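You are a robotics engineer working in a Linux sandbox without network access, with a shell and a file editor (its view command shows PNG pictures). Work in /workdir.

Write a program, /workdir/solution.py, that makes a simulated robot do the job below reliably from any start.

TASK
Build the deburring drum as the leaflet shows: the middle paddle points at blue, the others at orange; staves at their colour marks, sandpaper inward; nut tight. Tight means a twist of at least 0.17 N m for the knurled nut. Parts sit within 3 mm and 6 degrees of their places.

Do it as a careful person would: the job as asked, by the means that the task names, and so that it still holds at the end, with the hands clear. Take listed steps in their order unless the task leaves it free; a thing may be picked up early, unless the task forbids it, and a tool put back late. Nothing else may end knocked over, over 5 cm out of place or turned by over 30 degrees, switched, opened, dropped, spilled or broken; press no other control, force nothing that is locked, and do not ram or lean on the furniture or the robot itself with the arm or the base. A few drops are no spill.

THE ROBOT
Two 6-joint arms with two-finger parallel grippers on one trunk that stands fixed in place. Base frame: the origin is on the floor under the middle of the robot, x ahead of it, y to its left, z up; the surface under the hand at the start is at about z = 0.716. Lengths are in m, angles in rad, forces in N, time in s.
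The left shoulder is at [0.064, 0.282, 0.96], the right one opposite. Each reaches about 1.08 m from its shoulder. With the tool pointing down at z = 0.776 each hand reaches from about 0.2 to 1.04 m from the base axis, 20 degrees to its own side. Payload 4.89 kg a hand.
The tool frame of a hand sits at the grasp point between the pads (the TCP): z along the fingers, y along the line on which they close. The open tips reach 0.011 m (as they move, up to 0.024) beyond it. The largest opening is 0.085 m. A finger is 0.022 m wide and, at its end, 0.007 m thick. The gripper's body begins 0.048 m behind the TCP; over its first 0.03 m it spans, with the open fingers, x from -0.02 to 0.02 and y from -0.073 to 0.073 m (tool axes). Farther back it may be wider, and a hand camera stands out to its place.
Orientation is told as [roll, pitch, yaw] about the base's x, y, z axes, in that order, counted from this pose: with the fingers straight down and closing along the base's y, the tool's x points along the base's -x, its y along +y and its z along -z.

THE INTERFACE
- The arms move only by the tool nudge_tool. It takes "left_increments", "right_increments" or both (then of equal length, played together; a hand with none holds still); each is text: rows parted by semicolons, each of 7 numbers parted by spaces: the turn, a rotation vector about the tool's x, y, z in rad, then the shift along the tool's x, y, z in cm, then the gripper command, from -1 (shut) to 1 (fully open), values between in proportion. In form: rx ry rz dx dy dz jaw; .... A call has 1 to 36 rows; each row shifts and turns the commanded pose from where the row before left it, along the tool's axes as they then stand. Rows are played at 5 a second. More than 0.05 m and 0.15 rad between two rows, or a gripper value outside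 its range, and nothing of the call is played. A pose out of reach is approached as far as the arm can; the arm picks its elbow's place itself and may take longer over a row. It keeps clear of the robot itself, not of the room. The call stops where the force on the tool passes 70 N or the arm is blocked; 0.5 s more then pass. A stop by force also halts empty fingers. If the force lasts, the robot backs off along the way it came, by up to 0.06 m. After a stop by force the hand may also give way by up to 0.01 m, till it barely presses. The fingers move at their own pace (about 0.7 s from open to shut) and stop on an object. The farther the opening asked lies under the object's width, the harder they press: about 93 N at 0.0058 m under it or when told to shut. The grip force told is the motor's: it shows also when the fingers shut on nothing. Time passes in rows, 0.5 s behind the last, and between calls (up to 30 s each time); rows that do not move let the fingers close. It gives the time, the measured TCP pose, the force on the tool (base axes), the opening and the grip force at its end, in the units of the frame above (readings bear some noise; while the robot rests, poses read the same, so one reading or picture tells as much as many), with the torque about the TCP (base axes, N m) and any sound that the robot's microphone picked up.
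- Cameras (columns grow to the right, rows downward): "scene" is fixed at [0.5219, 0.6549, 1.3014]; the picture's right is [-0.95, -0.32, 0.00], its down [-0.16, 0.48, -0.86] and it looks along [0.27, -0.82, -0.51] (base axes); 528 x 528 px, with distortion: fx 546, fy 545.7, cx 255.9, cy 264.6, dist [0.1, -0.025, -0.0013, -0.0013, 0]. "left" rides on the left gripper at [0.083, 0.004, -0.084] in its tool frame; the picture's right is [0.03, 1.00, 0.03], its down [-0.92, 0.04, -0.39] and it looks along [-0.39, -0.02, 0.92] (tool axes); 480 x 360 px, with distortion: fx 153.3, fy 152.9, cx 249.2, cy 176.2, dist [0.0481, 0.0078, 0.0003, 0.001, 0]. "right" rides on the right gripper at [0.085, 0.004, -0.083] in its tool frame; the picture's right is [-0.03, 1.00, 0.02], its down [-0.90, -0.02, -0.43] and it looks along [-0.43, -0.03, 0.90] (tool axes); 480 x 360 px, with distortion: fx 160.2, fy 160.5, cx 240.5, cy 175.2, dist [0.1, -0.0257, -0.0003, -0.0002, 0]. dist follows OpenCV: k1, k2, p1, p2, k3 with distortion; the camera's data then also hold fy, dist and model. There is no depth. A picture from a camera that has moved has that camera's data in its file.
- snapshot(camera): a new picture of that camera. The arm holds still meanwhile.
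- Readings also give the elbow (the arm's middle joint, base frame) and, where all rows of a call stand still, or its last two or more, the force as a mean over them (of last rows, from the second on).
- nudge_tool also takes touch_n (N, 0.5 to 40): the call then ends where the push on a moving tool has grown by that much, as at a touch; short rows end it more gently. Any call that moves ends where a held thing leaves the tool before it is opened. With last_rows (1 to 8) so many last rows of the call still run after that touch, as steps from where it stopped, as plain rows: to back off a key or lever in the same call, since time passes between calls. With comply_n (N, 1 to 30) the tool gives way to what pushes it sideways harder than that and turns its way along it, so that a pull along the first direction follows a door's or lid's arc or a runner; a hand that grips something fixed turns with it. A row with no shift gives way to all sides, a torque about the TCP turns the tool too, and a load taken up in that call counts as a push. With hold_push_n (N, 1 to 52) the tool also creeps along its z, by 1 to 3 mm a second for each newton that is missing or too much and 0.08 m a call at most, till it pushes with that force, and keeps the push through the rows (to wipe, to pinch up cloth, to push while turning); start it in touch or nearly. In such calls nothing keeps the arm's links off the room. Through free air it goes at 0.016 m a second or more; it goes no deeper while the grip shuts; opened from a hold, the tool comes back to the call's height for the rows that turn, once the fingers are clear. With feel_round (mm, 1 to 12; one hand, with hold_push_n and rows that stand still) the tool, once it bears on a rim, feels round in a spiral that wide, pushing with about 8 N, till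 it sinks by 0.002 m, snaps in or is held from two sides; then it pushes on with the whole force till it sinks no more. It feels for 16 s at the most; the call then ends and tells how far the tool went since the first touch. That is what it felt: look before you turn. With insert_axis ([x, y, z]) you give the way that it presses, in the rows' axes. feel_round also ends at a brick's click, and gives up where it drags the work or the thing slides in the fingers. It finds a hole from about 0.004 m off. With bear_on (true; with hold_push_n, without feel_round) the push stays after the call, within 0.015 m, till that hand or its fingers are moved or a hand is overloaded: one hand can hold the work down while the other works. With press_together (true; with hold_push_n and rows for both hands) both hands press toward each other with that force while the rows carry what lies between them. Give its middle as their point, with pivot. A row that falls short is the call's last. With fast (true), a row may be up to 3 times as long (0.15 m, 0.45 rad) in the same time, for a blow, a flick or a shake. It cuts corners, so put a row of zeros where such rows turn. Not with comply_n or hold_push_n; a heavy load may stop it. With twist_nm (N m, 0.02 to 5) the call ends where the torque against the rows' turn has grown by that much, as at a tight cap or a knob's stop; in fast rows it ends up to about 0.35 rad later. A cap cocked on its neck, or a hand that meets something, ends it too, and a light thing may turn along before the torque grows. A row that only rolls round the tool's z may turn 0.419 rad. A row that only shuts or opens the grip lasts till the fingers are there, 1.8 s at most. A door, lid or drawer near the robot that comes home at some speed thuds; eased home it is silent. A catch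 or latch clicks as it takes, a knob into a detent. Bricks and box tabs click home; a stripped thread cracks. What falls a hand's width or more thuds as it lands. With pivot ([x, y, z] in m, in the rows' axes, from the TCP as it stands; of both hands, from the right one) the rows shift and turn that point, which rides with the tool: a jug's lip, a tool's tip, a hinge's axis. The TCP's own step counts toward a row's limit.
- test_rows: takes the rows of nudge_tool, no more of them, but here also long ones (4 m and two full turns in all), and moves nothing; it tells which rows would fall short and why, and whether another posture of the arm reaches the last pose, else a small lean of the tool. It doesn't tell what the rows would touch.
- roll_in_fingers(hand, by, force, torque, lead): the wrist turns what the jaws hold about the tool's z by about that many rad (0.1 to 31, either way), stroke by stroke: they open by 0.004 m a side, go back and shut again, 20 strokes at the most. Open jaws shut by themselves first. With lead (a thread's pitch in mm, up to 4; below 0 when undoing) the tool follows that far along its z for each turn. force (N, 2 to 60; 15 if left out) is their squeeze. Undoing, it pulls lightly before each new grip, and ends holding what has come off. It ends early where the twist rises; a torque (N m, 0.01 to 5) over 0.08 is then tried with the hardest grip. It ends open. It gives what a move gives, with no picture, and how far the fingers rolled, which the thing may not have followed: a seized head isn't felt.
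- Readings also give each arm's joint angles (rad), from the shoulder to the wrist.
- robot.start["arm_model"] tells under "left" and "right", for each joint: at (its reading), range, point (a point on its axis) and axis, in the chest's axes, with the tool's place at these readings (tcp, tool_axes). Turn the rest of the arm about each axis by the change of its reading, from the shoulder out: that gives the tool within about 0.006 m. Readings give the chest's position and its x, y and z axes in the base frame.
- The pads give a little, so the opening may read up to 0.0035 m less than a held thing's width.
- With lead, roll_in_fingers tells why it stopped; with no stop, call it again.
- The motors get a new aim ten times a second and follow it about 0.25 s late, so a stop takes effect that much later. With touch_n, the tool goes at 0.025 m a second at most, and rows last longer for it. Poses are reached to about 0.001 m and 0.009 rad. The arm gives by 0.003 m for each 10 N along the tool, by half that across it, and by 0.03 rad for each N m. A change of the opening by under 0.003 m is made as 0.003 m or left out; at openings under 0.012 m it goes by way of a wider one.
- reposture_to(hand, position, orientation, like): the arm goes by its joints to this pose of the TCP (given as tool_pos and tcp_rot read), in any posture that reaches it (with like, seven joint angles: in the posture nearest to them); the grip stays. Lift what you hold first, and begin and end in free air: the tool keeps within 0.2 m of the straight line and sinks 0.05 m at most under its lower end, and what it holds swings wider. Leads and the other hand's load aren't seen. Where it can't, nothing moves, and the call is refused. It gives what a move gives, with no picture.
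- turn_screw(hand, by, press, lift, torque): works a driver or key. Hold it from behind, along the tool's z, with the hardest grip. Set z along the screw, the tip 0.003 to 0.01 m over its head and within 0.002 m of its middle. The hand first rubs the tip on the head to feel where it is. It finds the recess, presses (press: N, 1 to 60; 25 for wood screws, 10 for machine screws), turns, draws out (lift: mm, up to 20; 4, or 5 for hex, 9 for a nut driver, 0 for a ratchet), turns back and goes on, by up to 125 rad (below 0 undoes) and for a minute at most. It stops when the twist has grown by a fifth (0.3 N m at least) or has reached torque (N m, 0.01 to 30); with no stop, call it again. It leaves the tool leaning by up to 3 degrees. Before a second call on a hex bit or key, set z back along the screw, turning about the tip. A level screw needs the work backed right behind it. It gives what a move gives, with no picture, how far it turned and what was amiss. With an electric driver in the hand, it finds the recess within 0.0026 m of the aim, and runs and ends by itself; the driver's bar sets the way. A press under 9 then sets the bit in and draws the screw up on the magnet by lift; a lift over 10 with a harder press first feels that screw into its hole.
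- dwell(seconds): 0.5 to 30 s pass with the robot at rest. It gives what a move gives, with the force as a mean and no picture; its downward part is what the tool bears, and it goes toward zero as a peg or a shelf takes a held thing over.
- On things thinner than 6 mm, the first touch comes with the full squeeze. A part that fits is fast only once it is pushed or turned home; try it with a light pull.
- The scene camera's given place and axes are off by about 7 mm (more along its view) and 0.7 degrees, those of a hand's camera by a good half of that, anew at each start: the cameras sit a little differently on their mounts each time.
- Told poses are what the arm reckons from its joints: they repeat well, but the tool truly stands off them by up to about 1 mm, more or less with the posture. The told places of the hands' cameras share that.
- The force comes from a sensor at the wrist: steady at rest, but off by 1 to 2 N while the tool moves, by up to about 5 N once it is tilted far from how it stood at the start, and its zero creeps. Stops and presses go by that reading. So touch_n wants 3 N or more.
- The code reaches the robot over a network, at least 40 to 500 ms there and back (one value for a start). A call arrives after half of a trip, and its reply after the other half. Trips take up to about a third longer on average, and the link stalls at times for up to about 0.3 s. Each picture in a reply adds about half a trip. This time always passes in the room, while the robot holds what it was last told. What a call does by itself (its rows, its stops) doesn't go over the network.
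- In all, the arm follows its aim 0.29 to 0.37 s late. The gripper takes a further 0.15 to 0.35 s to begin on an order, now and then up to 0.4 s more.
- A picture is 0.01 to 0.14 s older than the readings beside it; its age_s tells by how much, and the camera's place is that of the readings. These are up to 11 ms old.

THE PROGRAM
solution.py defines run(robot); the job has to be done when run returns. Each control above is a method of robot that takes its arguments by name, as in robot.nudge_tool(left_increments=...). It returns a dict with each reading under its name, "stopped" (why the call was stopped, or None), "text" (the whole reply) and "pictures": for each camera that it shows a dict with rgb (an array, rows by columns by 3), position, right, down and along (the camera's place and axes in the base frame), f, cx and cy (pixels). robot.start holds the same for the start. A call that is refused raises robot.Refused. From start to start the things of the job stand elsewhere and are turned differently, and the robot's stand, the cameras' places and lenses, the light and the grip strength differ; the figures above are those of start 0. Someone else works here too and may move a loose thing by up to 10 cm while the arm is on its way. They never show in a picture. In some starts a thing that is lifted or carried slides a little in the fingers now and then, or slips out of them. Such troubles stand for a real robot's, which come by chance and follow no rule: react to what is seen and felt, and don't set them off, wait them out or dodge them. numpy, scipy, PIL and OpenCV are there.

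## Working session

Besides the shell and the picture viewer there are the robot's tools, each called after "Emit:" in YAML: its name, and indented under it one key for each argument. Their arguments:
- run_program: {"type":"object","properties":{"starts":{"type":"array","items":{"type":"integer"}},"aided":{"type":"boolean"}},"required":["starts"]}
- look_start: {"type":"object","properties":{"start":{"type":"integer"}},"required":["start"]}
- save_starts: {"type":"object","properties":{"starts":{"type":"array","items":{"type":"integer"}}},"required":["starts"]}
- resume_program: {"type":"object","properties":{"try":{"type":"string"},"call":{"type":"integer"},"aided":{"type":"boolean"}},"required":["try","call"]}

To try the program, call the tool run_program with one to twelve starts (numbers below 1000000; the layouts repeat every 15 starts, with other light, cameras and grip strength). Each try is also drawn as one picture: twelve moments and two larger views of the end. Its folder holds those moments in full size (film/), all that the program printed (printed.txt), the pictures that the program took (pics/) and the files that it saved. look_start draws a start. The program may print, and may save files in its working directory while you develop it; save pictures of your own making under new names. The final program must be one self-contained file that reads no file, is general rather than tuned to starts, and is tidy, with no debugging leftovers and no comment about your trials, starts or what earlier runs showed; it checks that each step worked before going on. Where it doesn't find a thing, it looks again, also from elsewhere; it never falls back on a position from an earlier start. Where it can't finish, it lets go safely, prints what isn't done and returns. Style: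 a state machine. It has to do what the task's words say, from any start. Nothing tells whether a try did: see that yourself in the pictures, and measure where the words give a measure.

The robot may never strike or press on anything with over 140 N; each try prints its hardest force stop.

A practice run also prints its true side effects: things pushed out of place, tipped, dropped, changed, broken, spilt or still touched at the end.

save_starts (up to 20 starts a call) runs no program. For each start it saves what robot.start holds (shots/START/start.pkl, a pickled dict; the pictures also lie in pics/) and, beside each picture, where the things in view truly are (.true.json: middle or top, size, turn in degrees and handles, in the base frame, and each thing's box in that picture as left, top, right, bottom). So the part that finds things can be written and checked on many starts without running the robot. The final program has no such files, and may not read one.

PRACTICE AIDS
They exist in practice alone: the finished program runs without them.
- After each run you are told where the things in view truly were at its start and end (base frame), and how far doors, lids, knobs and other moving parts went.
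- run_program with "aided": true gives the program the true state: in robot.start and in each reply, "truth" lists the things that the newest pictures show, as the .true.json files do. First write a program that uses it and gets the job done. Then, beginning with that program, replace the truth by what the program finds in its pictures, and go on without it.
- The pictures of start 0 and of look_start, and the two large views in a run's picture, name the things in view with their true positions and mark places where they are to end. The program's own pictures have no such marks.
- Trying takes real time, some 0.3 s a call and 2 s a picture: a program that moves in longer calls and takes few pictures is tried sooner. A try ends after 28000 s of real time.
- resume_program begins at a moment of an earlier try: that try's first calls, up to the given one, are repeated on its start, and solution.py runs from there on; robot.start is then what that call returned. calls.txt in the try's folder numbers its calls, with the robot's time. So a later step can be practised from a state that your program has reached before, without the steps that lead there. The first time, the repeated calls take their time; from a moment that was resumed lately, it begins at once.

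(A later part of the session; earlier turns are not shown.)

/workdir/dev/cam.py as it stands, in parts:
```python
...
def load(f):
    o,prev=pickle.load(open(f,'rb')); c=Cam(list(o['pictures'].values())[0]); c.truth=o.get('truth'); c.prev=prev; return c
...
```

```bash
cd /workdir && cat dev/cam.py dev/lib1.py dev/e1.py
```

```text
import numpy as np, cv2, pickle
class Cam:
    def __init__(s,p):
        s.rgb=np.asarray(p['rgb']); s.p=np.array(p['position'],float)
        R=np.array([p['right'],p['down'],p['along']],float).T
        u,_,v=np.linalg.svd(R); s.R=u@v
        s.K=np.array([[p['f'],0,p['cx']],[0,p.get('fy',p['f']),p['cy']],[0,0,1.]]); s.d=np.array(p.get('dist',[0]*5),float)
    def proj(s,P):
        P=np.asarray(P,float); Q=(P-s.p)@s.R
        x=Q[...,0]/Q[...,2];y=Q[...,1]/Q[...,2];r=x*x+y*y;k1,k2,p1,p2,k3=s.d
        f=1+k1*r+k2*r*r+k3*r**3
        return np.stack([s.K[0,0]*(x*f+2*p1*x*y+p2*(r+2*x*x))+s.K[0,2],s.K[1,1]*(y*f+p1*(r+2*y*y)+2*p2*x*y)+s.K[1,2]],-1)
    def ray(s,uv):
        uv=np.asarray(uv,float)
        n=cv2.undistortPointsIter(uv.reshape(-1,1,2),s.K,s.d,None,None,(3,50,1e-9)).reshape(-1,2)
        d=np.c_[n,np.ones(len(n))]@s.R.T
        return (d/np.linalg.norm(d,axis=1)[:,None]).reshape(uv.shape[:-1]+(3,))
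    def onz(s,uv,z):
        d=s.ray(uv); return s.p+d*((z-s.p[2])/d[...,2])[...,None]
    def rect(s,o,u,v,w,h,res):
        a=(np.arange(int(w/res))+.5)*res-w/2;b=(np.arange(int(h/res))+.5)*res-h/2
        P=np.array(o)+a[None,:,None]*np.array(u)+b[:,None,None]*np.array(v)
        m=s.proj(P).astype(np.float32)
        return cv2.remap(s.rgb,m[...,0],m[...,1],cv2.INTER_CUBIC)
def load(f):
    o,prev=pickle.load(open(f,'rb')); c=Cam(list(o['pictures'].values())[0]); c.truth=o.get('truth'); c.prev=prev; return c
def tri(cs,uvs):
    A=np.zeros((3,3));b=np.zeros(3)
    for c,uv in zip(cs,uvs):
        d=c.ray(uv);M=np.eye(3)-np.outer(d,d);A+=M;b+=M@c.p
    return np.linalg.solve(A,b)
def save(f,im): cv2.imwrite(f,np.ascontiguousarray(im[...,::-1]) if im.ndim==3 else im)
import numpy as np, cv2, pickle, time
from scipy.spatial.transform import Rotation as Rot
np.set_printoptions(precision=3,suppress=True,linewidth=160)
R0=np.diag([-1.,1,-1])
def RPY(r,p,y): return Rot.from_euler('xyz',[r,p,y]).as_matrix()@R0
def rz(a): return Rot.from_rotvec([0,0,a]).as_matrix()
UP=np.array([0,0,1.])
class Arm:
    def __init__(s,robot,hand):
        s.r=robot; s.h=hand; s.upd(robot.start); s.sync(); s.jaw=1.0 if s.w>0.08 else -1
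    def sync(s): s.p=s.mp.copy(); s.R=s.mR.copy()
    def upd(s,o):
        s.o=o
        s.mp=np.array(o[s.h+'_tool_pos']); s.mR=RPY(*o[s.h+'_tcp_rot']); s.w=o[s.h+'_grip_width']; s.F=np.array(o[s.h+'_force']); s.M=np.array(o[s.h+'_moment'])
        return o
    def say(s,tag):
        o=s.o;ex={k:v for k,v in o.items() if not(k.startswith(('left_','right_','chest','stopped in')) or 'joints allow' in k or k in('text','time','truth','pictures')) and v is not None}
        ex={k:(v[:17]+v[30:75] if k=='stopped' and v.startswith('stopped in') else v) for k,v in ex.items()}
        print(tag,'t',o['time'],'p',1e3*s.mp,'err',1e3*(s.mp-s.p),1e3*Rot.from_matrix(s.mR@s.R.T).as_rotvec().round(3),'w',s.w,o[s.h+'_gripper_force'],'F',s.F,s.M,ex)
    def rows(s,rows,**kw):
        t='; '.join(' '.join('%.6f'%v for v in r) for r in rows)
        o=s.upd(s.r.nudge_tool(**{s.h+'_increments':t},**kw))
        for r in rows:
            s.p=s.p+s.R@np.array(r[3:6])/100; s.R=s.R@Rot.from_rotvec(r[:3]).as_matrix()
        if o['stopped'] or 'hold_push_n' in kw or 'comply_n' in kw: s.sync()
        return o
    def plan(s,p,R,step=0.04,rstep=0.14):
        d=np.array(p)-s.p; rv=Rot.from_matrix(s.R.T@R).as_rotvec()
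        n=int(max(1,np.ceil(np.linalg.norm(d)/step),np.ceil(np.linalg.norm(rv)/rstep)))
        out=[];Rc=s.R
        for i in range(n):
            out.append([*(rv/n),*(100*Rc.T@d/n),s.jaw]); Rc=Rc@Rot.from_rotvec(rv/n).as_matrix()
        return out
    def move(s,p,R=None,step=0.04,tag='',**kw):
        if R is None:R=s.R
        rows=s.plan(p,R,step)
        while rows:
            o=s.rows(rows[:36],**kw); rows=rows[36:]
            if o['stopped']: break
        s.say('move '+tag)
        return o
    def grip(s,w):
        s.jaw=max(-1,min(1,w/0.085*2-1))
        o=s.rows([[0]*6+[s.jaw]]); s.say('grip %.4f'%w); return o
    def snap(s,name,cam=None):
        o=s.r.snapshot(camera=cam or s.h)
        pickle.dump((o,dict(s.o,cp=s.p,cR=s.R)),open(name+'.pkl','wb'))
        return o
def truth(o,name): return [t for t in o['truth'] if t['name']==name]
def show(o,*names):
    for t in o['truth']:
        if t['name'] in names: print('   TRUE',t['name'],t['centre'],t['yaw'],t['tilt'],t['foot_top_z'])
def tip(w): return np.sqrt(0.0575**2-(w/2-0.0055)**2)-0.033
def wrap(a,p=2*np.pi): return (a+p/2)%p-p/2
def ang(R):
    r,p,y=Rot.from_matrix(R@R0).as_euler('xyz');return y,p
def go(A,p,psi,th,tag=''):
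    y,t=ang(A.R); y=getattr(A,'psi',y)+wrap(y-getattr(A,'psi',y)); A.psi=psi
    n=int(max(1,np.ceil(np.hypot(psi-y,th-t)/0.14),np.ceil(np.linalg.norm(p-A.p)/.045)));rows=[];pc=A.p;Rc=A.R
    for k in range(1,n+1):
        f=k/n;R=RPY(0,t+f*(th-t),y+f*(psi-y));q=A.p+f*(p-A.p)
        rows.append([*Rot.from_matrix(Rc.T@R).as_rotvec(),*(100*Rc.T@(q-pc)),A.jaw]);pc=q;Rc=R
    while rows: A.rows(rows[:36]);rows=rows[36:]
    A.say('go '+tag)
def dirv(a): return np.array([np.cos(a),np.sin(a),0])
def run(robot):
    A=Arm(robot,'right'); L=Arm(robot,'left'); s=1.06
    z0=0.7127; b=np.array([0.7875,-0.029,z0]); D=np.radians
    st=[(0.822,0.192,76,9),(0.802,0.113,76,69),(0.715,0.219,76,189),(0.768,0.205,-104,309)]
    L.grip(0.02)
    for k,(x,y,a,sl) in enumerate(st):
        best=None; sl-=0.7
        for sg in (1,-1):
            for th in (D(25),D(-25)):
                p1=D(a+90+sg*90);p2=D(sl+sg*90)
                p1=-0.2+wrap(p1+0.2);p2=-0.4+wrap(p2+0.4)
                w=b+0.0485*dirv(D(sl))+0.242*np.sin(th)*dirv(p2)
                c=np.linalg.norm(w[:2]-[.06,.42])+(abs(p1+.2)>2.8)+(abs(p2+.4)>2.8)+0.001*(th>0)
                if best is None or c<best[0]:best=(c,p1,p2,th)
        c,p1,p2,th=best;print('PLAN',best)
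        def pose(c,psi):
            R=RPY(0,th,psi)
            return c+UP*(0.088*s-0.013)+np.sign(th)*0.003*dirv(psi)-R[:,2]*tip(0.006)
        g=pose(np.array([x,y,z0+.005*s]),p1)
        go(L,np.array([.72,.05,.99]),(p1+ang(L.R)[0])/2,th)
        go(L,g+UP*.12,p1,th);L.move(g+UP*.03);L.move(g,touch_n=5,step=.005,tag='IN');L.grip(0.0)
        L.move(g+UP*.03,step=.01);L.move(g+UP*.13)
        go(L,np.array([.72,.05,.99]),(p1+p2)/2,th)
        t=pose(b+0.0485*dirv(D(sl))+UP*.021,p2)
        go(L,t+UP*.12,p2,th);L.move(t+UP*.09);L.move(t+UP*.004,touch_n=5,step=.005);L.snap('h%d'%k)
        offs=[(0,0),(1,0),(-1,0),(0,1),(0,-1),(1,1),(1,-1),(-1,1),(-1,-1),(2,0),(-2,0),(0,2),(0,-2)]
        def tryat(dr,dt):
            d=1e-3*(dr*dirv(D(sl))+dt*dirv(D(sl+90)))
            L.move(np.r_[L.p[:2],t[2]+.003]);L.move(t+d+UP*.003);e=L.mp-t
            L.move(L.p-UP*.009,touch_n=5,step=.002);ok=(t-L.mp)[2]>.004
            print('TRY',dr,dt,round(1e3*e@dirv(D(sl)),1),round(1e3*e@dirv(D(sl+90)),1),'depth',round((t-L.mp)[2]*1e3,1),L.F);return ok
        for dr,dt in offs:
            if tryat(dr,dt):break
        if k==0:
            for o in offs[1:]: tryat(dr+o[0],dt+o[1])
            for dr,dt in offs:
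                if tryat(dr,dt):break
        L.move(L.p-UP*.02,touch_n=8,step=.004,tag='IN');print('DEPTH',(t-L.mp)*1e3)
        L.grip(0.014);L.move(t+UP*.10);L.grip(0.02);o=L.snap('k%d'%k);show(o,'drum base')
    show(o,'sanding stave','drum base','drum paddle')
    go(L,np.array([0.65,0.2,0.97]),L.psi,0);go(L,np.array([0.5,0.5,1.0]),0,0)
    print(' '*3000)
```

```bash
cd /workdir && cat dev/cal0.py dev/cal1.py dev/cal2.py dev/shapes.py dev/mp.py dev/mont.py dev/reach.py
```

```text
from cam import *
from scipy.spatial.transform import Rotation as Rot
from scipy.optimize import least_squares
import copy
np.set_printoptions(precision=3,suppress=True,linewidth=160)
def rz(a): return Rot.from_rotvec([0,0,a]).as_matrix()
def rect(r0,r1,h,nl,ns):
    P=[];N=[]
    for t in np.linspace(-.85,.85,nl): P+=[[r0,t*h,0],[r1,t*h,0]];N+=[[1,0,0],[-1,0,0]]
    for t in np.linspace(.35,.65,ns): P+=[[r0+t*(r1-r0),h,0],[r0+t*(r1-r0),-h,0]];N+=[[0,-1,0],[0,1,0]]
    return np.array(P),np.array(N,float)
def model(g):
    R,r0,r1,h,m0,m1,mh=g
    a=np.linspace(0,2*np.pi,72,endpoint=False);N=[np.c_[np.cos(a),np.sin(a),0*a]];P=[N[0]*R]
    for k in range(6):
        for p,n in (rect(r0,r1,h,9,2),rect(m0,m1,mh,3,2)):
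            P.append(p@rz(k*np.pi/3).T);N.append(n@rz(k*np.pi/3).T)
    return np.vstack(P),np.vstack(N)
def corr(c,d,e=None):
    k=copy.copy(c);k.p=c.p+c.R@d[:3];k.R=c.R@Rot.from_rotvec(d[3:6]).as_matrix()
    if e is not None: k.p=k.p+e[:3];k.R=Rot.from_rotvec(e[3:6]).as_matrix()@k.R
    return k
def hits(c,P,N,reach):
    img=cv2.GaussianBlur(c.rgb.min(2).astype(np.float32),(0,0),0.5)
    u=c.proj(P);t=c.proj(P+1e-4*np.cross([0,0,1],N))-u;o=c.proj(P+1e-4*N)-u
    n=np.c_[-t[:,1],t[:,0]];n/=np.linalg.norm(n,axis=1)[:,None];n*=np.sign((n*o).sum(1))[:,None]
    s=np.arange(-reach-.5,reach+.51,.125);m=(u[:,None]+s[None,:,None]*n[:,None]).astype(np.float32)
    v=cv2.remap(img,m[...,0],m[...,1],cv2.INTER_CUBIC);g=v[:,:-8]-v[:,8:];k=g.argmax(1)
    ok=(k>0)&(k<g.shape[1]-1)&(g.max(1)>15)
    return u+n*s[4:-4][k][:,None],n,ok
def calib(cs,b0,g0,R):
    K=len(cs);x=np.r_[np.zeros(6),b0,g0,np.zeros(7*K)]
    def un(x,k):
        P,N=model(np.r_[R,x[10:16]]);Rz=rz(x[9]);e=x[16+7*k:23+7*k]
        return corr(cs[k],x[:6],e),P@Rz.T+x[6:9],N@Rz.T,e[6]
    for reach in (6,4,2,1.5,1.5):
        H=[hits(*un(x,k)[:3],reach) for k in range(K)]
        def res(x):
            r=[]
            for k in range(K):
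                c,P,N,b=un(x,k);q,n,ok=H[k];e=(((c.proj(P)-q)*n).sum(1)+b)[ok]/0.3
                r.append(e/np.sqrt(1+(e/reach)**2/2)**.5)
            return np.r_[np.concatenate(r),x[:3]/.004,x[3:6]/.007,(x[16:].reshape(K,7)/[5e-4,5e-4,5e-4,2e-3,2e-3,2e-3,.5]).ravel()]
        r=least_squares(res,x,x_scale='jac',max_nfev=10);x=r.x
    return x
if __name__=='__main__':
    d='../runs/005_start7/';ns=['b%d'%k for k in range(10)]+['n0','p0','h2'][:2]
    cs=[load(d+n+'.pkl') for n in ns]
    x=calib(cs,[0.788,-0.113,0.731,np.radians(113+90)],[.0435,.0515,.0235,.055,.060,.0095],0.0645)
    print('mount',x[:3]*1e3,np.degrees(x[3:6]));print('base',x[6:9]*1e3,np.degrees(x[9]));print('geom',x[10:16]*1e3)
    for n,e in zip(ns,x[16:].reshape(-1,7)): print(n,e[:3]*1e3,e[3:6]*1e3,e[6].round(2))
    np.save('cal7.npy',x)
from cal0 import *
x0=np.load('cal7.npy')
d='../runs/005_start7/'
def genfit(cs,f,x,img,reaches=(2,1.5,1,1),mount=None,pol=True):
    K=len(cs);n=len(x);x=np.r_[x,x0[:6] if mount is None else mount,np.zeros(7*K)]
    def un(x,k):
        P,N=f(x[:n]);e=x[n+6+7*k:n+13+7*k]
        return corr(cs[k],x[n:n+6] if mount is None else mount,e),P,N,e[6]
    for reach in reaches:
        H=[]
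        for k in range(K):
            c,P,N,b=un(x,k); H.append(hits2(c,img(c.rgb.astype(np.float32)),P,N,reach,pol))
        def res(x):
            r=[];P,N=f(x[:n])
            for k in range(K):
                e=x[n+6+7*k:n+13+7*k];c=corr(cs[k],x[n:n+6] if mount is None else mount,e);q,nn,ok=H[k];e=(((c.proj(P)-q)*nn).sum(1)+e[6]*pol)[ok]/0.3
                r.append(e/np.sqrt(1+(e/reach)**2/2)**.5)
            return np.r_[np.concatenate(r),x[n:n+3]/.004,x[n+3:n+6]/.007,(x[n+6:].reshape(K,7)/[3e-4,3e-4,3e-4,1e-3,1e-3,1e-3,.5]).ravel()]
        r=least_squares(res,x,x_scale='jac',max_nfev=6);x=r.x
    print('rms',np.sqrt(np.mean(r.fun**2)),'bias',x[n+6:].reshape(K,7)[:,6])
    return x[:n],x[n:n+6]
def hits2(c,img,P,N,reach,pol):
    img=cv2.GaussianBlur(img,(0,0),0.5)
    u=c.proj(P);t=c.proj(P+1e-4*np.cross([0,0,1],N))-u;o=c.proj(P+1e-4*N)-u
    n=np.c_[-t[:,1],t[:,0]];n/=np.linalg.norm(n,axis=1)[:,None];n*=np.sign((n*o).sum(1))[:,None]
    s=np.arange(-reach-.5,reach+.51,.125);m=(u[:,None]+s[None,:,None]*n[:,None]).astype(np.float32)
    v=cv2.remap(img,m[...,0],m[...,1],cv2.INTER_CUBIC);g=v[:,:-8]-v[:,8:]
    if not pol:g=np.linalg.norm(g,axis=2)
    k=g.argmax(1)
    ok=(k>0)&(k<g.shape[1]-1)&(g.max(1)>8)
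    return u+n*s[4:-4][k][:,None],n,ok
if __name__=='__main__':
    cs=[load(d+n+'.pkl') for n in ['b%d'%k for k in range(10)]+['n0','p0']]
    def f(x):
        P,N=model(x[4:]);return P@rz(x[3]).T+x[:3],N@rz(x[3]).T
    for img in (lambda a:a.min(2),lambda a:255*(a.min(2)/255)**2.2):
        x,m=genfit(cs,f,np.r_[x0[6:10],.0645,.044,.0528,.0239,.0555,.0615,.0098],img)
        print(x*1e3,m*1e3)
    np.save('m7.npy',m)
    def top(name,ctr,z,yaw,w,px=640):
        c=corr(load(d+name+'.pkl'),m);a=np.radians(yaw)
        return c.rect([*ctr,z],[np.cos(a),np.sin(a),0],[np.sin(a),-np.cos(a),0],w,w,w/px*0.9999)[:px,:px]
    def side(name,ctr,z,w,px=640):
        c=corr(load(d+name+'.pkl'),m);v=np.r_[ctr,0]-c.p;u=np.cross(v,[0,0,1]);u/=np.linalg.norm(u)
        print(name,'elev',np.degrees(np.arctan2(c.p[2]-z,np.linalg.norm(v[:2]))),np.linalg.norm(v[:2]),c.p)
        return c.rect([*ctr,z],u,[0,0,-1],w,w,w/px*0.9999)[:px,:px]
    ims=[side('b6',x[:2],0.86,0.064),side('b8',x[:2],0.86,0.064),side('p6',(0.641,-0.031),0.729,0.08),side('u6',(0.619,0.152),0.729,0.08),side('d6',(0.788,-0.296),0.729,0.16),side('u6',(0.695,0.14),0.765,0.128)]
    save('../v/a.png',np.vstack([np.hstack(ims[:3]),np.hstack(ims[3:])]))
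from cal1 import *
m=np.load('m7.npy')
def circ(r,z,n=36,sg=1):
    a=np.linspace(0,2*np.pi,n,endpoint=False);N=np.c_[np.cos(a),np.sin(a),0*a];return N*r+[0,0,z],N*sg
def hexa(af,z,sg=1):
    P=[];N=[]
    for k in range(6):
        for t in (-.6,-.2,.2,.6): P.append(rz(k*np.pi/3)@[af/2,t*af*.2887,z]);N.append(rz(k*np.pi/3)@[sg,0,0])
    return np.array(P),np.array(N)
def blades(r0,r1,t,z):
    P=[];N=[]
    for k in range(3):
        R=rz(k*2*np.pi/3)
        for r in np.linspace(r0+.004,r1-.002,6):
            for s in(1,-1):P.append(R@[r,s*t/2,z]);N.append(R@[0,s,0])
        for s in (-.2,0,.2):P.append(R@[r1,s*t,z]);N.append(R@[1,0,0])
    return np.array(P),np.array(N)
def place(x,*parts):
    return np.vstack([p[0] for p in parts])@rz(x[2]).T+[x[0],x[1],0.7129],np.vstack([p[1] for p in parts])@rz(x[2]).T
def go(name,ns,f,x,**k):
    x,_=genfit([load(d+n+'.pkl') for n in ns.split()],f,np.array(x),lambda a:a,mount=m,pol=False,**k)
    print(name,x[:2]*1e3,np.degrees(x[2]).round(1),x[3:]*1e3/1.06)
go('paddle hubr h af L t zb','p0 p1 p4 p2 p5 p6 n0 g0',lambda x:place(x,circ(x[3],x[4]),hexa(x[5],x[4],-1),blades(x[3],x[6],x[7],x[8])),[0.641,-0.031,np.radians(41),.013,.022,.0158,.036,.004,.013],reaches=(3,2,1.5,1,1))
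go('nut r h bore','n0 n1 n4 n2 g0 p1 b9',lambda x:place(x,circ(x[3],x[4]),circ(x[5],x[4],24,-1)),[0.673,-0.15,0,.0155,.0155,.005])
go('brg r h r2 r3 bore','g0 g1 g3 g4 g2 n1',lambda x:place(x,circ(x[3],x[4]),circ(x[5],x[4]),circ(x[6],x[4]),circ(x[7],x[4])),[0.595,-0.135,0,.017,.0095,.014,.011,.0085])
go('pul r h af','u0 u1 u4 u2 u5 u6',lambda x:place(x,circ(x[3],x[4]),hexa(x[5],x[4],-1)),[0.619,0.152,0,.027,.017,.0158])
go('disc R t hubaf h af','d0 d1 d3 d4 d2 d5 d6 n0 b6',lambda x:place(x,circ(x[3],x[4],72),hexa(x[5],x[6]),hexa(x[7],x[6],-1)),[0.788,-0.296,np.radians(83),.064,.0135,.03,.03,.0145],reaches=(3,2,1.5,1,1))
from cal1 import *
m=np.load('m7.npy')
def circ(r,z,n=36,sg=1):
    a=np.linspace(0,2*np.pi,n,endpoint=False);N=np.c_[np.cos(a),np.sin(a),0*a];return N*r+[0,0,z],N*sg
def hexa(af,z,sg=1):
    P=[];N=[]
    for k in range(6):
        for t in (-.6,-.2,.2,.6): P.append(rz(k*np.pi/3)@[af/2,t*af*.2887,z]);N.append(rz(k*np.pi/3)@[sg,0,0])
    return np.array(P),np.array(N)
def blades(r0,r1,t,z):
    P=[];N=[]
    for k in range(3):
        R=rz(k*2*np.pi/3)
        for r in np.linspace(r0+.004,r1-.002,6):
            for s in(1,-1):P.append(R@[r,s*t/2,z]);N.append(R@[0,s,0])
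        for s in (-.2,0,.2):P.append(R@[r1,s*t,z]);N.append(R@[1,0,0])
    return np.array(P),np.array(N)
def place(x,*parts):
    return np.vstack([p[0] for p in parts])@rz(x[2]).T+[x[0],x[1],0.7129],np.vstack([p[1] for p in parts])@rz(x[2]).T
# montage of pickled snaps: mp.py out cols scale dir names... [crop=x0,y0,x1,y1]
import sys; sys.path.insert(0,'/workdir/dev')
from cam import *
from PIL import Image, ImageDraw
out,cols,sc,d=sys.argv[1],int(sys.argv[2]),float(sys.argv[3]),sys.argv[4]; ns=sys.argv[5:]; crop=None
if ns[-1].startswith('crop='): crop=tuple(map(int,ns.pop()[5:].split(',')))
ims=[]
for n in ns:
    i=Image.fromarray(load(f'{d}/{n}.pkl').rgb)
    if crop:i=i.crop(crop)
    i=i.resize((int(i.width*sc),int(i.height*sc)),Image.BICUBIC); ImageDraw.Draw(i).text((3,3),n,fill=(255,0,255)); ims.append(i)
w=max(i.width for i in ims);h=max(i.height for i in ims)
W=Image.new('RGB',(w*cols,h*((len(ims)+cols-1)//cols)))
for k,i in enumerate(ims): W.paste(i,((k%cols)*w,(k//cols)*h))
W.save(out)
import sys
from PIL import Image
out,cols,sc=sys.argv[1],int(sys.argv[2]),float(sys.argv[3]); fs=sys.argv[4:]
ims=[Image.open(f).convert('RGB') for f in fs]
ims=[i.resize((int(i.width*sc),int(i.height*sc)),Image.LANCZOS) for i in ims]
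w=max(i.width for i in ims);h=max(i.height for i in ims)
W=Image.new('RGB',(w*cols,h*((len(ims)+cols-1)//cols)))
for k,i in enumerate(ims): W.paste(i,((k%cols)*w,(k//cols)*h))
W.save(out)
import json,sys,pickle,glob
import numpy as np
for s in range(20):
    st=pickle.load(open(f'shots/{s}/start.pkl','rb'))
    T={}
    for f in glob.glob(f'shots/{s}/pics/*.true.json'):
        for x in json.load(open(f))['things']:
            T[(x['name'],tuple(x['centre']))]=x
    am=st['arm_model']; c=np.array(st['chest position']);ax=np.array(st['chest axes'])
    L=c+ax.T@am['left']['point'][0];R=c+ax.T@am['right']['point'][0]
    print(s,c,np.round(ax[0],3),am['left']['point'][0],am['right']['point'][0],am['left']['axis'][0],end=' ')
    for n in ['drum base','sanding stave','drum paddle','drum end disc','ball bearing','drive pulley','knurled nut']:
        g=[x for (k,_),x in T.items() if k==n]
        d=[(np.linalg.norm((x['centre']-L)[:2]),np.linalg.norm((x['centre']-R)[:2])) for x in g]
        if n=='sanding stave': d=[np.max(d,0)]
        print(n.split()[-1][:4],' '.join('%.2f/%.2f'%tuple(v) for v in d),end=' ')
    print()
```

```bash
cd /workdir && cat summ.py showtruth.py; ls shots/0 shots/0/pics runs/005_start7 | head -90; python - <<'E'
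import pickle,json
st=pickle.load(open('shots/0/start.pkl','rb'))
for k,v in st.items():
    if k=='pictures':
        for c,p in v.items(): print(c,{a:b for a,b in p.items() if a!='rgb'})
    else: print(k,str(v)[:1500])
E
cat shots/0/pics/*scene.true.json | head -c 2500; nproc; free -g; python -c "import cv2,scipy,numpy;print(cv2.__version__,scipy.__version__,numpy.__version__)"; pip list 2>/dev/null
```

```text
import json,sys,pickle,glob
import numpy as np
for s in range(20):
    T={}
    for f in glob.glob(f'shots/{s}/pics/*.true.json'):
        for x in json.load(open(f))['things']:
            T[(x['name'],tuple(x['centre']))]=x
    g=lambda n:[x for (k,_),x in T.items() if k==n]
    b=g('drum base')[0]
    st=g('sanding stave')
    c=np.mean([x['centre'] for x in st],0)
    f=lambda n:' '.join('(%.2f %.2f)'%tuple(x['centre'][:2]) for x in g(n))
    print(s,'D',b['size'][0],b['foot_top_z'],'base',f('drum base'),'rack(%.2f %.2f)'%tuple(c[:2]),len(st),st[0]['yaw']%180,'pad',f('drum paddle'),'disc',f('drum end disc'),'brg',f('ball bearing'),'pul',f('drive pulley'),'nut',f('knurled nut'), set(x['tilt'] for n in ['drum paddle','ball bearing','drive pulley','knurled nut','drum end disc'] for x in g(n)))
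import json,sys,pickle
for s in map(int,sys.argv[1:]):
    st=pickle.load(open(f'shots/{s}/start.pkl','rb'))
    print('== start',s, st['left_tool_pos'],st['right_tool_pos'],st['pictures']['scene']['position'],st['pictures']['scene']['along'])
    t=json.load(open(f'shots/{s}/pics/000_scene.true.json'))
    for k in t:
        if k not in('things','time_s'): print(k,t[k])
    for x in t['things']:
        print('  ',x['name'],x['centre'],x['size'],x['yaw'],x['tilt'],x['foot_top_z'],{k:v for k,v in x.items() if k not in('name','centre','size','yaw','tilt','foot_top_z','box')})
runs/005_start7:
b0.pkl
b1.pkl
b2.pkl
b3.pkl
b4.pkl
b5.pkl
b6.pkl
b7.pkl
b8.pkl
b9.pkl
calls.txt
d0.pkl
d1.pkl
d2.pkl
d3.pkl
d4.pkl
d5.pkl
d6.pkl
film
film.png
g0.pkl
g1.pkl
g2.pkl
g3.pkl
g4.pkl
h0.pkl
h1.pkl
h2.pkl
h3.pkl
h4.pkl
h5.pkl
n0.pkl
n1.pkl
n2.pkl
n4.pkl
p0.pkl
p1.pkl
p2.pkl
p4.pkl
p5.pkl
p6.pkl
pics
printed.txt
solution.py
u0.pkl
u1.pkl
u2.pkl
u4.pkl
u5.pkl
u6.pkl

shots/0:
pics
start.pkl

shots/0/pics:
000_left.json
000_left.png
000_left.true.json
000_right.json
000_right.png
000_right.true.json
000_scene.json
000_scene.png
000_scene.true.json
stopped None
text time: 0.0
left_tool_pos: [0.6215, 0.3028, 1.0456]
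left_tcp_rot: [0.002, 0.0, 0.0]
left_force: [0.0, 0.0, 0.0]
left_moment: [0.0, 0.0, 0.0]
left_grip_width: 0.0851
left_gripper_force: 0.0
left_joint angles: [-0.03, 0.18, 0.0, 1.623, 1.803, 1.573, -0.028]
left_elbow: [0.136, 0.415, 1.378]
right_tool_pos: [0.6224, -0.2491, 1.0412]
right_tcp_rot: [0.002, 0.0, 0.0]
right_force: [0.0, 0.0, 0.0]
right_moment: [0.0, 0.0, 0.0]
right_grip_width: 0.0851
right_gripper_force: 0.1
right_joint angles: [0.065, 0.216, 0.0, 1.592, 1.806, 1.569, 0.065]
right_elbow: [0.1511, -0.4072, 1.375]
chest position: [-0.0001, 0.0001, 0.96]
chest axes: [[1.0, 0.0002, 0.0], [-0.0002, 1.0, 0.0], [0.0, 0.0, 1.0]]
time 0.0
left_tool_pos [0.6215, 0.3028, 1.0456]
left_tcp_rot [0.002, 0.0, 0.0]
left_force [0.0, 0.0, 0.0]
left_moment [0.0, 0.0, 0.0]
left_grip_width 0.0851
left_gripper_force 0.0
left_joint angles [-0.03, 0.18, 0.0, 1.623, 1.803, 1.573, -0.028]
left_elbow [0.136, 0.415, 1.378]
right_tool_pos [0.6224, -0.2491, 1.0412]
right_tcp_rot [0.002, 0.0, 0.0]
right_force [0.0, 0.0, 0.0]
right_moment [0.0, 0.0, 0.0]
right_grip_width 0.0851
right_gripper_force 0.1
right_joint angles [0.065, 0.216, 0.0, 1.592, 1.806, 1.569, 0.065]
right_elbow [0.1511, -0.4072, 1.375]
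chest position [-0.0001, 0.0001, 0.96]
chest axes [[1.0, 0.0002, 0.0], [-0.0002, 1.0, 0.0], [0.0, 0.0, 1.0]]
scene {'position': array([0.5219, 0.6549, 1.3014]), 'right': array([-0.9489, -0.3155,  0.    ]), 'down': array([-0.1601,  0.4815, -0.8617]), 'along': array([ 0.2718, -0.8177, -0.5074]), 'f': 546.0, 'cx': 255.9, 'cy': 264.6, 'fy': 545.7, 'dist': array([ 0.1   , -0.025 , -0.0013, -0.0013,  0.    ]), 'model': 'radial', 'age_s': 0.018}
right {'position': array([ 0.5369, -0.2458,  1.1244]), 'right': array([ 0.0289,  0.9995, -0.0136]), 'down': array([ 0.9009, -0.0201,  0.4334]), 'along': array([ 0.433 , -0.0247, -0.901 ]), 'f': 160.2, 'cx': 240.5, 'cy': 175.2, 'fy': 160.5, 'dist': array([ 0.1   , -0.0257, -0.0003, -0.0002,  0.    ]), 'model': 'radial', 'age_s': 0.019}
left {'position': array([0.5378, 0.3069, 1.1305]), 'right': array([-0.0321,  0.9991, -0.0281]), 'down': array([0.9193, 0.0405, 0.3914]), 'along': array([ 0.3922, -0.0133, -0.9198]), 'f': 153.3, 'cx': 249.2, 'cy': 176.2, 'fy': 152.9, 'dist': array([0.0481, 0.0078, 0.0003, 0.001 , 0.    ]), 'model': 'radial', 'age_s': 0.036}
arm_model {'left': {'at': [-0.02897, 0.18047, 0.0, 1.62298, 1.80345, 1.57254, -0.0288], 'range': [[-2.96706, 2.96706], [-1.65806, 1.95477], [0.0, 0.0], [0.03491, 2.86234], [-1.15192, 4.76475], [-2.96706, 2.96706], [-3.05433, 3.05433]], 'point': [[0.06, 0.42, 0.0], [0.064, 0.2821, 0.0], [0.064, 0.2821, 0.0], [0.1364, 0.4152, 0.4181], [0.5177, 0.4263, 0.3277], [0.5214, 0.2993, 0.3277], [0.6214, 0.3024, 0.2277]], 'axis': [[0.0, 0.0, -1.0], [-0.029, 0.9996, 0.0], [0.0, 0.0, 0.0], [-0.029, 0.9996, 0.0], [0.029, -0.9996, 0.0], [0.9996, 0.029, -0.0001], [0.0001, -0.0018, 1.0]], 'slides': [False, False, False, False, False, False, False], 'tcp': [0.6213, 0.3027, 0.0857], 'tool_axes': [[-1.0, -0.0002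, 0.0001], [-0.0002, 1.0, 0.0018], [-0.0001, 0.0018, -1.0]]}, 'right': {'at': [0.06405, 0.21607, 0.0, 1.59139, 1.80729, 1.5694, 0.0651], 'range': [[-2.96706, 2.96706], [-1.65806, 1.95477], [0.0, 0.0], [0.03491, 2.86234], [-1.15192, 4.76475], [-2.96706, 2.96706], [-3.05433, 3.05433]], 'point': [[0.06, -0.42, 0.0], [0.0512, -0.2823, 0.0], [0.0512, -0.2823, 0.0], [0.1505, -0.4072, 0.4151], [0.5308, -0.3828, 0.3232], [0.5226, -0.256, 0.3232], [0.6224, -0.2495, 0.2232]], 'axis': [[0.0, 0.0, 1.0], [-0.064, 0.9979, 0.0], [0.0, 0.0, 0.0], [-0.064, 0.9979, 0.0], [0.064, -0.9979, 0.0], [-0.9979, -0.064, 0.0003], [-0.0003, 0.0014, -1.0]], 'slides': [False, False, False, False, False, False, False], 'tcp': [0.6223, -0.2493, 0.0811], 'tool_axes': [[-1.0, 0.001, 0.0003], [0.001, 1.0, 0.0014], [-0.0003, 0.0014, -1
{"time_s": 0.0, "things": [{"name": "drum base", "centre": [0.857, -0.079, 0.789], "size": [0.115, 0.115, 0.145], "yaw": -67.0, "tilt": 0, "foot_top_z": [0.716, 0.862], "box": [177, 245, 244, 338]}, {"name": "sanding stave", "centre": [0.796, 0.114, 0.763], "size": [0.041, 0.006, 0.083], "yaw": -83.0, "tilt": 0, "foot_top_z": [0.721, 0.804], "box": [189, 344, 204, 401]}, {"name": "sanding stave", "centre": [0.788, 0.185, 0.763], "size": [0.041, 0.006, 0.083], "yaw": -83.0, "tilt": 0, "foot_top_z": [0.721, 0.804], "box": [170, 378, 190, 442]}, {"name": "sanding stave", "centre": [0.894, 0.125, 0.763], "size": [0.041, 0.006, 0.083], "yaw": -83.0, "tilt": 0, "foot_top_z": [0.721, 0.804], "box": [120, 336, 141, 392]}, {"name": "sanding stave", "centre": [0.845, 0.12, 0.763], "size": [0.041, 0.006, 0.083], "yaw": 97.0, "tilt": 0, "foot_top_z": [0.721, 0.804], "box": [154, 340, 172, 397]}, {"name": "sanding stave", "centre": [0.885, 0.197, 0.763], "size": [0.041, 0.006, 0.083], "yaw":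 97.0, "tilt": 0, "foot_top_z": [0.721, 0.804], "box": [96, 369, 121, 431]}, {"name": "sanding stave", "centre": [0.837, 0.191, 0.763], "size": [0.041, 0.006, 0.083], "yaw": -83.0, "tilt": 0, "foot_top_z": [0.721, 0.804], "box": [133, 374, 155, 436]}, {"name": "drum paddle", "centre": [0.731, 0.106, 0.726], "size": [0.059, 0.051, 0.02], "yaw": -160.0, "tilt": 0, "foot_top_z": [0.717, 0.736], "box": [222, 388, 264, 420]}, {"name": "drum paddle", "centre": [0.729, 0.003, 0.726], "size": [0.059, 0.051, 0.02], "yaw": 158.0, "tilt": 0, "foot_top_z": [0.717, 0.736], "box": [242, 351, 277, 376]}, {"name": "drum paddle", "centre": [0.724, -0.16, 0.726], "size": [0.059, 0.051, 0.02], "yaw": -103.0, "tilt": 0, "foot_top_z": [0.717, 0.736], "box": [283, 295, 315, 318]}, {"name": "drum end disc", "centre": [0.896, -0.268, 0.73], "size": [0.115, 0.115, 0.026], "yaw": 112.0, "tilt": 0, "foot_top_z": [0.717, 0.743], "box": [200, 244, 232, 278]}, {"name": "ball bearing", "centre": [0.936, 0.05, 0.721], "size": [0.03, 0.03, 0.009], "yaw": 128.0, "tilt": 0, "foot_top_z": [0.716, 0.725], "box": [137, 344, 145, 359]}, {"name": "drive pulley", "centre": [0.963, -0.146, 0.724], "size": [0.048, 0.048, 0.015], "yaw": -172.0, "tilt": 0, "foot_top_z": [0.716, 0.732], "box": [160, 275, 187, 296]}, {"name": "knurled nut", "centre": [0.684, -0.285, 0.724], "size": [0.028, 0.028, 0.014], "yaw": -174.0, "tilt": 0, "foot_top_z": [0.716, 0.731], "box": [324, 265, 338, 278]}, {"name": "press punch", "centre": [0.6462
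               total        used        free      shared  buff/cache   available
Mem:               3           0           3           0           0           3
Swap:              0           0           0
4.12.0 1.16.1 2.3.5
```

```bash
cd /workdir && python dev/mont.py v/a.png 4 1.0 $(for i in 0 1 2 3 4 5 6 7; do echo shots/$i/pics/*left.png shots/$i/pics/*right.png; done)
```

```text
(no output)
```

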